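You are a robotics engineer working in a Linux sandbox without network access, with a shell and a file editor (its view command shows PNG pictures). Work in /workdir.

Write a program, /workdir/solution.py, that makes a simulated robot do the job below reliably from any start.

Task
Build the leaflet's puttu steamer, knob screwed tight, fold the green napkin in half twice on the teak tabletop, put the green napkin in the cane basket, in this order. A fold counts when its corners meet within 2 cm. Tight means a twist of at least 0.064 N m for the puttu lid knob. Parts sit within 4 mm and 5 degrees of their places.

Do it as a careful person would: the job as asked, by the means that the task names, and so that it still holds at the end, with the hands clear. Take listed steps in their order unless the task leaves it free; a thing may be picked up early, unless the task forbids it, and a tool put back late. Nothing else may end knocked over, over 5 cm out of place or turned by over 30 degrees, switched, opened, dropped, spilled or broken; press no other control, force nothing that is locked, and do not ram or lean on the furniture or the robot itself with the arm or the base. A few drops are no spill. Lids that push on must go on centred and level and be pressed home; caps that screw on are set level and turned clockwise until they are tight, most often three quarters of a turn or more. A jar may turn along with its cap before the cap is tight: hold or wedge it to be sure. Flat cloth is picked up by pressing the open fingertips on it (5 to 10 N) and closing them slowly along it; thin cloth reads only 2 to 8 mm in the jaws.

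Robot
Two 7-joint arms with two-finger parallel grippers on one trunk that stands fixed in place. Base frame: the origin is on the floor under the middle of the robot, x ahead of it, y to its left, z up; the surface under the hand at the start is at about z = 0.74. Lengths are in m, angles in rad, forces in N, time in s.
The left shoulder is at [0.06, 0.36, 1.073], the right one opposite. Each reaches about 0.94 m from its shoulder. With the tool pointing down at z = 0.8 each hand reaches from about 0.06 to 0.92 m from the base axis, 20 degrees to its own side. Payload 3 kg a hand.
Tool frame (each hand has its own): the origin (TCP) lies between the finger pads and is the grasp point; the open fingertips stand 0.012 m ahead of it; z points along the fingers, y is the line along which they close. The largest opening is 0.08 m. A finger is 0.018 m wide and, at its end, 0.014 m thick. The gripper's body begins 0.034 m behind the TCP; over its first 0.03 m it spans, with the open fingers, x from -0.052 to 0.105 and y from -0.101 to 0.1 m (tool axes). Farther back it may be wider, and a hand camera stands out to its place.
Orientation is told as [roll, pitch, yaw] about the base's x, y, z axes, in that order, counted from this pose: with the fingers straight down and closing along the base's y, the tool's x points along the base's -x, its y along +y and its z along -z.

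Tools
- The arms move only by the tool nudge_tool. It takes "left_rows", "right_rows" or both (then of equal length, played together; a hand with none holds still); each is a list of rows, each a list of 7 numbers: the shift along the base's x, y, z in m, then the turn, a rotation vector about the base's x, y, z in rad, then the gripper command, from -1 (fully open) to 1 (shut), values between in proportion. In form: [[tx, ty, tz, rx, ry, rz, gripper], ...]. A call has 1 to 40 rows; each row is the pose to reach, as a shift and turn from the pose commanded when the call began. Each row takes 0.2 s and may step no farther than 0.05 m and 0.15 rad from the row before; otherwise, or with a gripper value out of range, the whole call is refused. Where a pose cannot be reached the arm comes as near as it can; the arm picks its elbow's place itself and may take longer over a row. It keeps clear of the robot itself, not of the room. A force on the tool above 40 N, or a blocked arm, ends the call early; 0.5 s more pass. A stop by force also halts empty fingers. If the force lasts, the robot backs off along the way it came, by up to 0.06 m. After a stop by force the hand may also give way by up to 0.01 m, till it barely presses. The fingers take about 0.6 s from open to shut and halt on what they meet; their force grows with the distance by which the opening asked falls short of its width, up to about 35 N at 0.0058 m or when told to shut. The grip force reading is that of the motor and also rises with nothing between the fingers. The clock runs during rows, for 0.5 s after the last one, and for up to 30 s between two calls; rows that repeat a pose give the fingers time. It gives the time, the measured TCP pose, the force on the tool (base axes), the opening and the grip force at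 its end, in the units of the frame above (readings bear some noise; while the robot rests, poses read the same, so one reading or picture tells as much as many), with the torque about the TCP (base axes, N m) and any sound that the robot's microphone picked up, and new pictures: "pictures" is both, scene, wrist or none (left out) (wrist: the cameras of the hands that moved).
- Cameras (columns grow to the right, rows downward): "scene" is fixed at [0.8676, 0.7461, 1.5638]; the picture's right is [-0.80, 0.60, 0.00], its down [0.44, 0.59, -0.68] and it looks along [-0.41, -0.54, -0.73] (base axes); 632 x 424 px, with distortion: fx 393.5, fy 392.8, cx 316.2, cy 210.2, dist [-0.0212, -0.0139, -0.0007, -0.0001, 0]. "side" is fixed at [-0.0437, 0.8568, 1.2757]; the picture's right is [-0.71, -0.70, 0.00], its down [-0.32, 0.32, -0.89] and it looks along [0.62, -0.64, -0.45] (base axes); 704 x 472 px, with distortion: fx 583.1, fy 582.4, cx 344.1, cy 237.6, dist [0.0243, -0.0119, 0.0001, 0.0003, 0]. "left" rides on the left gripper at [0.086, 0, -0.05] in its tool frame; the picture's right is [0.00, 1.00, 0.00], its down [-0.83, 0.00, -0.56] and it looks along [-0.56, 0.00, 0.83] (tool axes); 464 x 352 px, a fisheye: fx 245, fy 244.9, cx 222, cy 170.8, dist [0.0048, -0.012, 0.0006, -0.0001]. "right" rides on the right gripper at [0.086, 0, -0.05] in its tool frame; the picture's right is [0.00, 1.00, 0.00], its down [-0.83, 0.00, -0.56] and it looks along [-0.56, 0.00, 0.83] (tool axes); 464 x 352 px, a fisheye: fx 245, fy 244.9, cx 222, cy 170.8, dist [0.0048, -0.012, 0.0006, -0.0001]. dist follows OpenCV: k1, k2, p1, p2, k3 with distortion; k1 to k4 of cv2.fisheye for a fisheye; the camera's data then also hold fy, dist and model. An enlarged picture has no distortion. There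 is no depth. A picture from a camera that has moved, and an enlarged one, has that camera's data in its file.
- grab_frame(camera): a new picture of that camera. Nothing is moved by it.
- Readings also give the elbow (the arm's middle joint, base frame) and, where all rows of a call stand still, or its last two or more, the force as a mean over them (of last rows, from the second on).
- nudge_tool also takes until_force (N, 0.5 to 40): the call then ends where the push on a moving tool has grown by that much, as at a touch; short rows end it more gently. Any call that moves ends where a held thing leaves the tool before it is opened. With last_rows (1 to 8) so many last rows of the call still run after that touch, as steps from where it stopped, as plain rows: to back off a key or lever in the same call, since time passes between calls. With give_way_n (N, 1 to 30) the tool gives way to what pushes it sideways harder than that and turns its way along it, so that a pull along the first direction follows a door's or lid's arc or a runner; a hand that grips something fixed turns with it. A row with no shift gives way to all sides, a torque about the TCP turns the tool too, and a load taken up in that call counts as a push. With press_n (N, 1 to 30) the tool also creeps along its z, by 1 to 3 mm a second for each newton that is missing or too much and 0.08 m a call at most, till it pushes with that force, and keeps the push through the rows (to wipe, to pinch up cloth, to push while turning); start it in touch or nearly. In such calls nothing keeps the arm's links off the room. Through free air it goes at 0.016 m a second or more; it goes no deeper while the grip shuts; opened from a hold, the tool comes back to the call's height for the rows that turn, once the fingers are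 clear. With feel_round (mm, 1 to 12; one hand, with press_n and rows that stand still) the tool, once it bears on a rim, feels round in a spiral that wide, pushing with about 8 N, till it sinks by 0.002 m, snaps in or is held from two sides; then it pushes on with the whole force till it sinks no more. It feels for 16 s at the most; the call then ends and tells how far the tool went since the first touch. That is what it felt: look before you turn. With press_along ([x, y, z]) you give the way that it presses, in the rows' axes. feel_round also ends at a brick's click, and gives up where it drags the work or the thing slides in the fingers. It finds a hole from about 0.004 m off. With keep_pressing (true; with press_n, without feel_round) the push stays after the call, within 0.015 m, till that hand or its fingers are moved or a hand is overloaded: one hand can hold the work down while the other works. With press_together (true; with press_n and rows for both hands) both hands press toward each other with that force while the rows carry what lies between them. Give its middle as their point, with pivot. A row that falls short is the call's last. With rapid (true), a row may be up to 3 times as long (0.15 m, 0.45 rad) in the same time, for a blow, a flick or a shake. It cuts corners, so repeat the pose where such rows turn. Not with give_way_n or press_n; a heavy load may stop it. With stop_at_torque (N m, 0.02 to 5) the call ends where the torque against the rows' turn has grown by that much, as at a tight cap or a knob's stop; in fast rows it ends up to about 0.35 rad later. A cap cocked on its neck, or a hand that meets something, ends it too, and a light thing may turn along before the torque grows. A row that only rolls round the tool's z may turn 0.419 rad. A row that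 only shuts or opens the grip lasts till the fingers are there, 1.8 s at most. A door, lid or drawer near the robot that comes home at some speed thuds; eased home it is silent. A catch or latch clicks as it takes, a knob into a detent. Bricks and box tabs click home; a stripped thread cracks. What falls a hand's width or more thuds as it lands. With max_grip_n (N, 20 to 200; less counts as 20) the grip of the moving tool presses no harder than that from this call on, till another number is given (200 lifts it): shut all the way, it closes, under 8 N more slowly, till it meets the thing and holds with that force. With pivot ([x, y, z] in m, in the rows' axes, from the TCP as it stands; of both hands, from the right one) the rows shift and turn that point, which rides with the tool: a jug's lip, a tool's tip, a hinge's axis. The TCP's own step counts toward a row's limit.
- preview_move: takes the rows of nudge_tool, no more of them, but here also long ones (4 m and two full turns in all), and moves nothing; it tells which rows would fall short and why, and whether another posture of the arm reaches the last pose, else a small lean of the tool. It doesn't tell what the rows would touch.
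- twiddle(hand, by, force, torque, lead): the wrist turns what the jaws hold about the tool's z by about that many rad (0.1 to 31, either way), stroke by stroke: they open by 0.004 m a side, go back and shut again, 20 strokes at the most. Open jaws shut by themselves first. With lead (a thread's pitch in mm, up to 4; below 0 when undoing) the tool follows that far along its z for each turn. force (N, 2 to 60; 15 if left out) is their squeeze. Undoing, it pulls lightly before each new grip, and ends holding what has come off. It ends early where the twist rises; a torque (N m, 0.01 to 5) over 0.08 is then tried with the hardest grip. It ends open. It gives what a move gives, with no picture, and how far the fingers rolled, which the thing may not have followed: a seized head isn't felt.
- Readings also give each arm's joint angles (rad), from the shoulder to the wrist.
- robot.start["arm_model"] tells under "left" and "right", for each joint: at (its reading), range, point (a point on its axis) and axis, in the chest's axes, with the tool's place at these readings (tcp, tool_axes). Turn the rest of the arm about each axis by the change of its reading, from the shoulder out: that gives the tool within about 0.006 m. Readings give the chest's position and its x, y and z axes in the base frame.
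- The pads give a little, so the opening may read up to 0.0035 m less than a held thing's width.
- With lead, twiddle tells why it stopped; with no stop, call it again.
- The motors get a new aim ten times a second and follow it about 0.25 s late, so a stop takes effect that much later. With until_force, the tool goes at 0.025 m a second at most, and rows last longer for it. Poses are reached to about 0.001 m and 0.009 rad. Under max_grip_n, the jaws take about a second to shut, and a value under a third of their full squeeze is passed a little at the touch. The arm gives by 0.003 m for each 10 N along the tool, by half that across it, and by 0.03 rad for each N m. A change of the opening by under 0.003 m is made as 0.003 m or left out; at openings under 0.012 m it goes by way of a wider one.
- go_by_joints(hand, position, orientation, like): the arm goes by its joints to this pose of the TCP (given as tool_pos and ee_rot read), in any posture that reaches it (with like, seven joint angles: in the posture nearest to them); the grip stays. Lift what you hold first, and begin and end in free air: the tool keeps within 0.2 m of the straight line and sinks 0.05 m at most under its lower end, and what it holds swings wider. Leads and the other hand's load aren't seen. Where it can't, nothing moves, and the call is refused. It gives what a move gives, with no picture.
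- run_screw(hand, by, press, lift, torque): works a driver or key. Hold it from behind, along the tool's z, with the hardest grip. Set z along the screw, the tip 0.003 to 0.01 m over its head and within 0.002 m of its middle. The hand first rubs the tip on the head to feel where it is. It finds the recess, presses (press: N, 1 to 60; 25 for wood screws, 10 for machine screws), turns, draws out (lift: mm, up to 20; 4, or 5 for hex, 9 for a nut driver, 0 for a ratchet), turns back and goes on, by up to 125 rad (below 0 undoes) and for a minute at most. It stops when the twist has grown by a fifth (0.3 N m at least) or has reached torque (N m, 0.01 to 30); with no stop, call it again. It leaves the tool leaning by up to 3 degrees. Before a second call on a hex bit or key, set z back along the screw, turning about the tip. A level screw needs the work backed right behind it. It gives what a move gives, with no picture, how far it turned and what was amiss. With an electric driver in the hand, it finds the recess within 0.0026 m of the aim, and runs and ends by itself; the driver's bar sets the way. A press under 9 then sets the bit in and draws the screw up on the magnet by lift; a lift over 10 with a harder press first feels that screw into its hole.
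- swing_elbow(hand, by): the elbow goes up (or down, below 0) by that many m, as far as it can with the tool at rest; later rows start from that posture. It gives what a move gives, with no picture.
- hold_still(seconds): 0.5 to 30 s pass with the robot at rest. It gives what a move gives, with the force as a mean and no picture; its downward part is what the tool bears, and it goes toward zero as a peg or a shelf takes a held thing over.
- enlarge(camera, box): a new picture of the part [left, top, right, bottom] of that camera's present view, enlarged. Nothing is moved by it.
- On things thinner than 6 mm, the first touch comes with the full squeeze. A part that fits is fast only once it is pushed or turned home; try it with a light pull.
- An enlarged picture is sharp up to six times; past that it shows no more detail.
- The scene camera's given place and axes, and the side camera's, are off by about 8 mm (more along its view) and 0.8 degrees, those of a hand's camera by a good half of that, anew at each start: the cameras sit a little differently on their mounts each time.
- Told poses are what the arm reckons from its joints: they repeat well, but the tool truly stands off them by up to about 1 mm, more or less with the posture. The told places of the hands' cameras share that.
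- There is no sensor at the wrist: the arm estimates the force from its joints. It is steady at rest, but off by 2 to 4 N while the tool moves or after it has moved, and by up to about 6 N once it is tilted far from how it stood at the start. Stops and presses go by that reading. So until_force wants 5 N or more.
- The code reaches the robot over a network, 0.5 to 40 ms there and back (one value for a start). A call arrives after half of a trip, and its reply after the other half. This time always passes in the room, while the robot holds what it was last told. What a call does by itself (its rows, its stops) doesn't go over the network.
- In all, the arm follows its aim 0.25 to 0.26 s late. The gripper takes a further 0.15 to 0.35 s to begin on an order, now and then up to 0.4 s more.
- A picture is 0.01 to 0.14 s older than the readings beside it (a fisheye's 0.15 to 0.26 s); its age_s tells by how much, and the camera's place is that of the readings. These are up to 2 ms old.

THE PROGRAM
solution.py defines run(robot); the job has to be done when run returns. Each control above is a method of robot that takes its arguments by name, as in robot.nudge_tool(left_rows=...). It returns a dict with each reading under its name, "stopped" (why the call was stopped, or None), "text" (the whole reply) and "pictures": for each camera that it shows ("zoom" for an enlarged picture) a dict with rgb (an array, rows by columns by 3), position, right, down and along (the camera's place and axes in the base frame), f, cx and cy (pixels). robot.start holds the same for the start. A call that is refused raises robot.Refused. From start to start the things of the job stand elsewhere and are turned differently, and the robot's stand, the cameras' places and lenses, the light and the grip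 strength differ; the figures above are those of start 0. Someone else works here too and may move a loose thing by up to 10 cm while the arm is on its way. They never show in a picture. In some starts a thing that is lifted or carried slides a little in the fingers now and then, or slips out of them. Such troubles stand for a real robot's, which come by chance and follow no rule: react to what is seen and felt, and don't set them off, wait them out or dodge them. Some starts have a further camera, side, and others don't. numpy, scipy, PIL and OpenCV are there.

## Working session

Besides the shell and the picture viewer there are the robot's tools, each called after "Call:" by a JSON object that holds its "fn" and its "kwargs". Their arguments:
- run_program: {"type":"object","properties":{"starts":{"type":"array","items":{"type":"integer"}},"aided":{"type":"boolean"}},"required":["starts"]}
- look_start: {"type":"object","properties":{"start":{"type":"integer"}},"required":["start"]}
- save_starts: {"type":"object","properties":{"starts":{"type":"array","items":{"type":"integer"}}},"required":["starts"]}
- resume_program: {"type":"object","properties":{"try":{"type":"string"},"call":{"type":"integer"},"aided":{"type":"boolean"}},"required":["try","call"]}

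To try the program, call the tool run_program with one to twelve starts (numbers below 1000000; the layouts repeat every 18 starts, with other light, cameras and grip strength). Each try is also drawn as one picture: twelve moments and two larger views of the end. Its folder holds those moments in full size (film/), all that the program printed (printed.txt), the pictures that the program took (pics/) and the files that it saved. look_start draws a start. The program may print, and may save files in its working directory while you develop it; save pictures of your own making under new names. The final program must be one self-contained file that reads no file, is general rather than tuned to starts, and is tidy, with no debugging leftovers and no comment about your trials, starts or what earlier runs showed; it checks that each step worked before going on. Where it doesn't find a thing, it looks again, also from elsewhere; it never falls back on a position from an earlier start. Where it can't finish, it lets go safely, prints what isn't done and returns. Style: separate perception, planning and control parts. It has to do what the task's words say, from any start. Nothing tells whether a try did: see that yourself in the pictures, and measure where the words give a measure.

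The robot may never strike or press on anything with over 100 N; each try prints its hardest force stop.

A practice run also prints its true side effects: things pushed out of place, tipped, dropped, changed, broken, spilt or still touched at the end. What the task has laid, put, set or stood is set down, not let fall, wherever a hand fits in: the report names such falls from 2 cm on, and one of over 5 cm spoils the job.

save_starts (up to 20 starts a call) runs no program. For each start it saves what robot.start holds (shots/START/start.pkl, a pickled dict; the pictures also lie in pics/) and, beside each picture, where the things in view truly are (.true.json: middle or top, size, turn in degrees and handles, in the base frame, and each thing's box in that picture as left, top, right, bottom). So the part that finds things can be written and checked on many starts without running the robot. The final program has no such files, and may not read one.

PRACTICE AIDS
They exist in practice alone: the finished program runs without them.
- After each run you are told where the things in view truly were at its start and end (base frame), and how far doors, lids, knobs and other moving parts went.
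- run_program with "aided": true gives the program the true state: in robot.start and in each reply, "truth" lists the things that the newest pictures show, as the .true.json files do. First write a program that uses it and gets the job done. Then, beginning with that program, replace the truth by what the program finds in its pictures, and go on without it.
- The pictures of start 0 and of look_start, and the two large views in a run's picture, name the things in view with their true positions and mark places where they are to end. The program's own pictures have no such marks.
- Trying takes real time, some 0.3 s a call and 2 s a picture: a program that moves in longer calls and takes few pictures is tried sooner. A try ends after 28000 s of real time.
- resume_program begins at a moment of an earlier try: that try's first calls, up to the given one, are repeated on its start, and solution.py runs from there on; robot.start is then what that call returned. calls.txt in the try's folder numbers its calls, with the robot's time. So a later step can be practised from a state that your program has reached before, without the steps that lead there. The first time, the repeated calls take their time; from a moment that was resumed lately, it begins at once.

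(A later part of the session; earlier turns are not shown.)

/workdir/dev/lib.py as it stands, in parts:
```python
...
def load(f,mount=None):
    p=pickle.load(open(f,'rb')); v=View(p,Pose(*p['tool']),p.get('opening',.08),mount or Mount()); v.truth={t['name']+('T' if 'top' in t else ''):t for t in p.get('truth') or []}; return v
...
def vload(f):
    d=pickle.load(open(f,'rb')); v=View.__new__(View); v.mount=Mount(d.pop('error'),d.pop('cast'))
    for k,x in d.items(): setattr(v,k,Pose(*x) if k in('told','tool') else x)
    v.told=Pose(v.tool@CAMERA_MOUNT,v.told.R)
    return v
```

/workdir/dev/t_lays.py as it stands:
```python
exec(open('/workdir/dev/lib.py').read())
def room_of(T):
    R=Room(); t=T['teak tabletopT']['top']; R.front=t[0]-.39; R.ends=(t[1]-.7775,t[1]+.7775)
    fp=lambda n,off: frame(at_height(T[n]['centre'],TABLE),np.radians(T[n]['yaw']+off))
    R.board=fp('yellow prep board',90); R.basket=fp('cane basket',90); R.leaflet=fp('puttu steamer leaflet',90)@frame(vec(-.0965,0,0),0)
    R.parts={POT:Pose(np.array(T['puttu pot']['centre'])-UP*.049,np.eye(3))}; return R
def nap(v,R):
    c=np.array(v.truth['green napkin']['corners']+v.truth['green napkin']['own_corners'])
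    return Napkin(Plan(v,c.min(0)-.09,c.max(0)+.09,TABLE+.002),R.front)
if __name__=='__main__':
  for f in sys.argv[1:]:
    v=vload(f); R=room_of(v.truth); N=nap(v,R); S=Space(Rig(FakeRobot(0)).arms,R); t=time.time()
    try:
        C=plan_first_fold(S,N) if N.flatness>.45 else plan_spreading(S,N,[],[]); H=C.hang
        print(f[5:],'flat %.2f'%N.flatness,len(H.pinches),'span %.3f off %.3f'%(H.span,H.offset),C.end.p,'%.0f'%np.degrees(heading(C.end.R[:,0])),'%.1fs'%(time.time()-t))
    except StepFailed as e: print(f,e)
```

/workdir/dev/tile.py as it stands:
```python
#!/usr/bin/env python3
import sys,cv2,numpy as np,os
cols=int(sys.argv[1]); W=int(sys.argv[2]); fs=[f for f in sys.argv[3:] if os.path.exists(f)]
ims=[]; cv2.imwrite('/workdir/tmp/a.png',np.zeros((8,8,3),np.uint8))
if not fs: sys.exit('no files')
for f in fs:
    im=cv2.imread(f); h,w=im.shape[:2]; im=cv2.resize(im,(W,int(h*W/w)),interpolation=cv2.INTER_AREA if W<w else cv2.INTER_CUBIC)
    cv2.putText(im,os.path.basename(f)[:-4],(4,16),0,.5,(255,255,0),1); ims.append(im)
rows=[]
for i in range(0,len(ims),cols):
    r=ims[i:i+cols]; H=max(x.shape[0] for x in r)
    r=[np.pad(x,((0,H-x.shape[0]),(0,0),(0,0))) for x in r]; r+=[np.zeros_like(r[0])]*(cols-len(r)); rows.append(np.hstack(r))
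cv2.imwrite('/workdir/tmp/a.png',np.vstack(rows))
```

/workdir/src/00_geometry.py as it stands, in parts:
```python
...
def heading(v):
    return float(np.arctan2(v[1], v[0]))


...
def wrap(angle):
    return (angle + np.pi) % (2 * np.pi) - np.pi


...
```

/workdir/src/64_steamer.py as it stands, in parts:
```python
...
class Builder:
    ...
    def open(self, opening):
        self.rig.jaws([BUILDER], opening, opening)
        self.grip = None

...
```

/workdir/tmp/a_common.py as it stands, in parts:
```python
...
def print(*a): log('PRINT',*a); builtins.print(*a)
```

View /workdir/tmp/a.png

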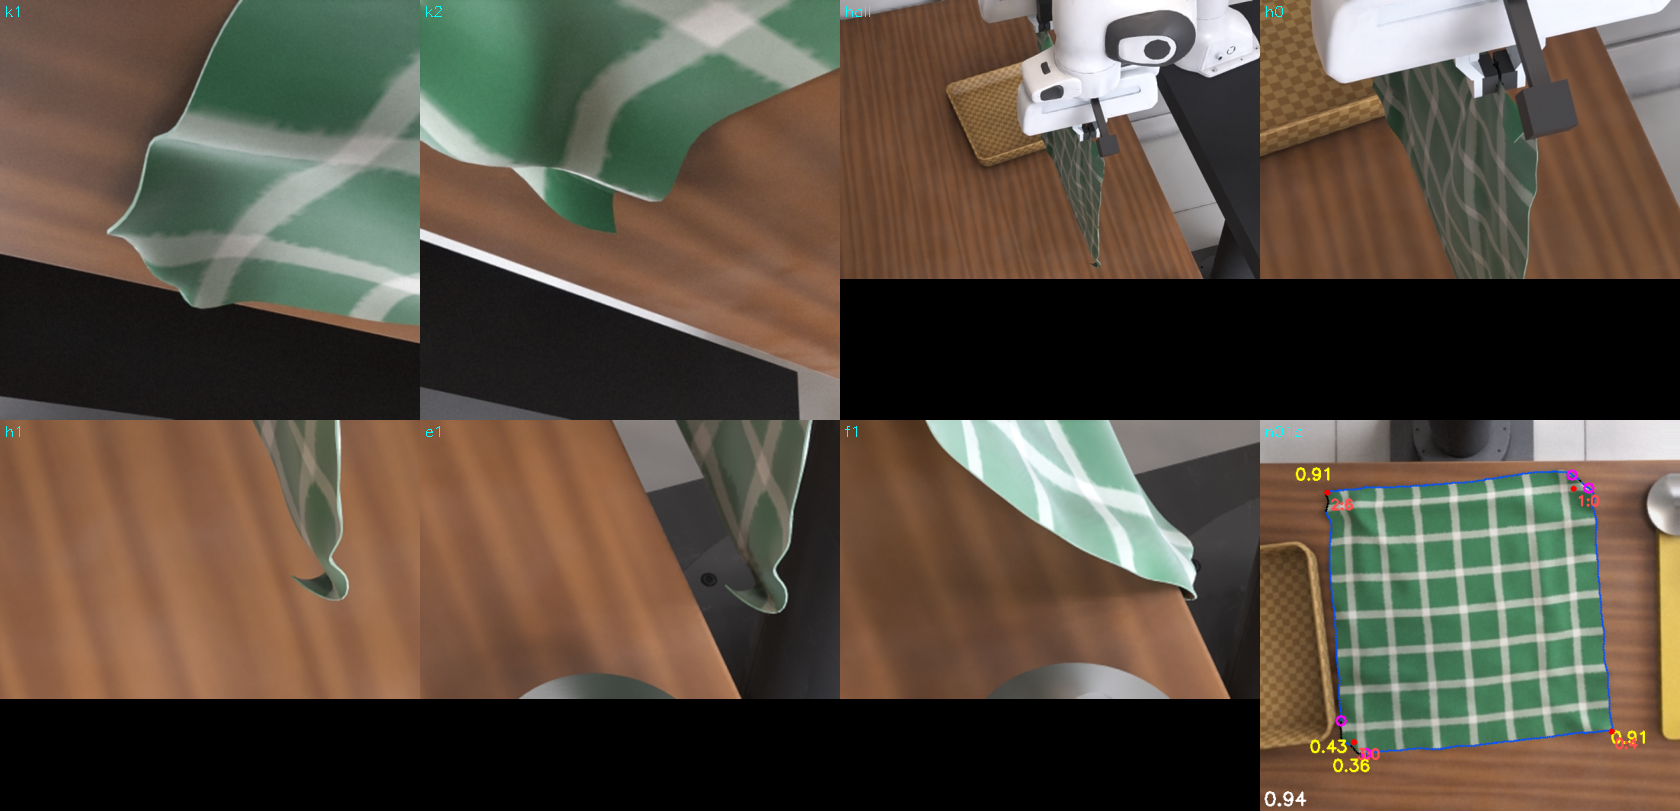

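```bash
cd /workdir; tail -6 runs/035_start3/calls.txt | cut -c1-400; grep '^  #' runs/035_start3/log.txt | tail -6 | cut -c1-420; grep -n "front\|^0\.\|^\[" runs/035_start3/log.txt | head -3 | cut -c1-300; python3 - <<'E'
exec(open('/workdir/dev/t_lays.py').read().split("if __name__")[0])
v=vload('/workdir/runs/035_start3/n01a.vw'); R=room_of(v.truth); print(R.front,R.board.p,R.basket.p,R.leaflet.p,np.degrees(heading(R.leaflet.R[:,0])))
import pickle
for s in (19,20,21,22,23,26,28,30,31,32,33,35):
    d=pickle.load(open(f'/workdir/tmp/room{s}.pkl','rb')); print(s,type(d)); break
E
```

```text
172 355.3 s enlarge
173 357.7 s nudge_tool
174 357.7 s grab_frame
175 357.7 s enlarge
176 361.9 s nudge_tool
177 363.0 s nudge_tool
  #20 t=299.4 nudge_tool stopped in row 8 (right hand): the force on the tool passed its limit at 40 N (the readings are from after the stop); the commanded pose is now the measured one
  #71 t=363.0 nudge_tool stopped in row 1 (left hand): the force on the tool passed its limit at 40 N (the readings are from after the stop); the commanded pose is now the measured one
2:0.29500000000000004 {'pot': array([0.393, 0.729, 0.74 ]), 'nozzle': array([0.348, 0.291, 0.75 ]), 'cup': array([0.3913, 0.494 , 0.75  ]), 'sieve': array([0.622, 0.361, 0.75 ]), 'lid': array([0.543, 0.541, 0.748]), 'knob': array([0.387 , 0.388 , 0.7495])}
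18:[0.0019, 0.0022]
27:    g.glide({h:at(R.front+.28,.15)[h]+at(R.front+.42,.035)[h]+at(R.front+.42,.014)[h] for h in HANDS},go_on=True,speed=.12); F.let_go(HANDS,.05)
0.29500000000000004 [0.481 0.402 0.74 ] [ 0.53  -0.283  0.74 ] [0.7942 0.4544 0.74  ] 15.999999999999996
19 <class 'dict'>
```

```bash
cd /workdir; python3 - <<'E'
exec(open('/workdir/dev/t_lays.py').read().split("if __name__")[0])
import json,glob
for s in range(18):
    T={}
    for f in glob.glob(f'/workdir/shots/{s}/pics/*.true.json')+glob.glob(f'/workdir/shots/{s}/*.true.json'):
        d=json.load(open(f)); d=d if isinstance(d,list) else d.get('things',d)
        for t in d: T[t['name']+('T' if 'top' in t else '')]=t
    try:
        R=room_of(T); f=R.front; D=lambda q:'(%.2f,%.2f,%3.0f)'%(q.p[0]-f,q.p[1],np.degrees(wrap(4*heading(q.R[:,0]))/4))
        print(s,'front %.3f'%f,'board',D(R.board),'basket',D(R.basket),'leaflet',D(R.leaflet),'lane %.2f..%.2f'%(R.basket.p[1]+.125,R.board.p[1]-.13),'nap',np.round(np.array(T['green napkin']['centre'][:2])-[f,0],2))
    except Exception as e: print(s,repr(e))
E
```

```text
0 front 0.295 board (0.20,0.36,  2) basket (0.19,-0.31, -7) leaflet (0.46,0.38, 15) lane -0.18..0.23 nap [ 0.2  -0.02]
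1 KeyError('puttu steamer leaflet')
2 KeyError('puttu steamer leaflet')
3 KeyError('puttu steamer leaflet')
4 KeyError('cane basket')
5 KeyError('puttu steamer leaflet')
6 KeyError('puttu steamer leaflet')
7 KeyError('puttu steamer leaflet')
8 KeyError('yellow prep board')
9 KeyError('puttu steamer leaflet')
10 KeyError('puttu steamer leaflet')
11 KeyError('puttu steamer leaflet')
12 front 0.245 board (0.20,0.40,  0) basket (0.19,-0.33,  0) leaflet (0.46,0.43,  9) lane -0.20..0.27 nap [0.28 0.03]
13 KeyError('puttu steamer leaflet')
14 KeyError('puttu steamer leaflet')
15 KeyError('puttu steamer leaflet')
16 front 0.295 board (0.19,0.46,  3) basket (0.21,-0.27,  3) leaflet (0.43,0.49,  3) lane -0.14..0.33 nap [0.21 0.12]
17 front 0.245 board (0.20,0.50,  0) basket (0.17,-0.22,  1) leaflet (0.42,0.58,  3) lane -0.09..0.37 nap [0.27 0.13]
```

```bash
cd /workdir; grep -hE '^n[0-9]+[bcd] (share|dist)' runs/03[2-8]*/log.txt | cut -c1-150; python3 dev/tile.py 4 400 runs/034_start0/n0[789]*.png runs/034_start13/n0[4567]*.png; cat tmp/dry.py | head -30; cat dev/t_dry.py
```

```text
n08b dist {'01': 350, '02': 352, '03': 19, '12': 6, '13': 336, '23': 338} [[0.757, 0.071, 0.741], [0.457, -0.11, 0.741], [0.456, -0.112, 0.747], [0.74
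n08b share 0.48 flat 0.00 call 155 t 401.6 real 1434 rect [0.3628 0.1781]
n09c dist {'01': 10, '02': 11, '03': 32, '12': 6, '13': 41, '23': 41} [[0.453, -0.077, 0.747], [0.444, -0.081, 0.749], [0.446, -0.081, 0.755], [0.484,
n09c share 0.26 flat 0.00 call 171 t 445.9 real 1593 rect [0.1883 0.1846]
n05b dist {'01': 15, '02': 348, '03': 344, '12': 353, '13': 349, '23': 6} [[0.74, 0.009, 0.755], [0.745, 0.013, 0.741], [0.392, 0.011, 0.741], [0.396,
n05b share 0.49 flat 0.00 call 102 t 265.7 real 957 rect [0.362 0.18 ]
n06c dist {'01': 95, '02': 82, '03': 10, '12': 26, '13': 86, '23': 73} [[0.427, 0.005, 0.743], [0.382, 0.089, 0.741], [0.407, 0.084, 0.747], [0.422, 0
n06c share 0.28 flat 0.00 call 123 t 315.1 real 1185 rect [0.221  0.2079]
n07d dist {'01': 195, '02': 190, '03': 17, '12': 39, '13': 181, '23': 174} [[0.396, -0.319, 0.75], [0.417, -0.125, 0.748], [0.378, -0.13, 0.75], [0.38
n07d share 0.30 flat 0.00 call 142 t 353.7 real 1350 rect [0.2435 0.2113]
import os; os.makedirs('/workdir/tmp/dry',exist_ok=True); os.chdir('/workdir/tmp/dry')
exec(open('/workdir/solution.py').read()); exec(open('/workdir/dev/fake.py').read())
src=open('/workdir/dev/lib.py').read(); exec(src[src.index('def vload'):])
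src=open('/workdir/dev/t_lays.py').read(); exec(src[src.index('def room_of'):src.index('if __name__')])
files=iter(['028_start9/a0','028_start9/a4','028_start9/a5','028_start9/a6','032_start9/b0','032_start9/b1','032_start9/b2'])
P=Pilot(Fake(9)); P.rig.ncall=0
def _look(F):
    F.view=v=vload('/workdir/runs/%s.vw'%next(files)); TRUTH.update(v.truth); vars(P.room).update(vars(room_of(TRUTH))); N=nap(v,P.room); P.room.napkin=N.outline[::10]
    P.look(P.room.napkin,.07,(.52,.46),(1.5,1.35,1.2)); return N
cycle(Folder(P))
exec(open('/workdir/dev/lib.py').read()); exec(open('/workdir/dev/fake.py').read())
import traceback
_nudge=Fake.nudge_tool
def nudge(s,**k):
    r=_nudge(s,**k); r['stopped']=None; r['text']='snap'; return r
Fake.nudge_tool=nudge
Builder.is_holding=lambda s:s.grip is not None
def lower(s,goal):
    s.rig.move(BUILDER,goal); q=s.tool@s.grip.tool.inverse(); P=s.grip.part; t=angle_between(q.axis,UP)
    if t>.05:
        c=q@(UP*P.height/2); R=np.eye(3) if t<.7 else turn_onto(q.axis,level(q.axis))@q.R; q=Pose(at_height(c,s.room.floor(c)+.0095+.002*(t>.7))-R@(UP*P.height/2),R)
    s.room.parts[P]=q; return 0.0
Builder.lower=lower
def inspect(s,part,pose):
    middle = np.array([pose @ (UP * part.height / 2)]); distances = 0.16 + part.height / 2 + vec(0, 0.03, 0.07, 0.12)
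    v=s.look_round(middle, .05, distances, (1.15, 1.0, 1.3), 2)
    out.append('%d'%np.degrees(abs(wrap(heading(middle[0]-v[0].told.p)-heading(middle[0]-v[-1].told.p)))))
    if part is KNOB and abs(pose.axis[2])<.3: s.look(middle,.05,distances,(.65,.8),heading(pose.axis) + np.add.outer((0, np.pi), (0, -0.25, 0.25, -0.45, 0.45)).ravel())
    return pose
Pilot.inspect=inspect
Pilot.picture=lambda s,*a:type('V',(),{'told':Pose(s.rig.pose('left')@CAMERA_MOUNT,np.eye(3))})
with_handle=lambda p,q,v:q@frame(np.zeros(3),-1)
_pp=plan_relocation
def plan_relocation(S,part,pose,j,spots=None):
    g,tr=_pp(S,part,pose,j,spots); out.append('[%s pitch %.1f left %.1f%s]'%(part.name,g.pitch,g.leftover_tilt,' rim' if g.width<.005 else '')); return g,tr
for n in map(int,sys.argv[1:]):
    out=[]; D=pickle.load(open('tmp/room%d.pkl'%n,'rb')); P=Pilot(Fake(n%18)); R=P.room; R.front,R.ends,R.napkin=D['front'],D['ends'],D['napkin']
    for k in('board','basket','leaflet'): setattr(R,k,Pose(*D[k]))
    R.parts={S:Pose(*D['parts'][S.name]) for S in PARTS}; t=load('runs/027_start%d/s2.pkl'%n).truth['puttu lid knob']
    Rk=turn(toward(-np.pi/2 if n==30 else 1)*np.radians(t['tilt'])); R.parts[KNOB]=Pose(np.array(t['centre'])-Rk@(UP*.0095),Rk)
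    B=Builder(P); t0=time.time()
    try: B.build()
    except Exception: traceback.print_exc()
    print(n,'robot %.0f s cpu %.0f s'%(P.rig.readings['time'],time.time()-t0),'site',B.foot,' '.join(out),flush=True)
```

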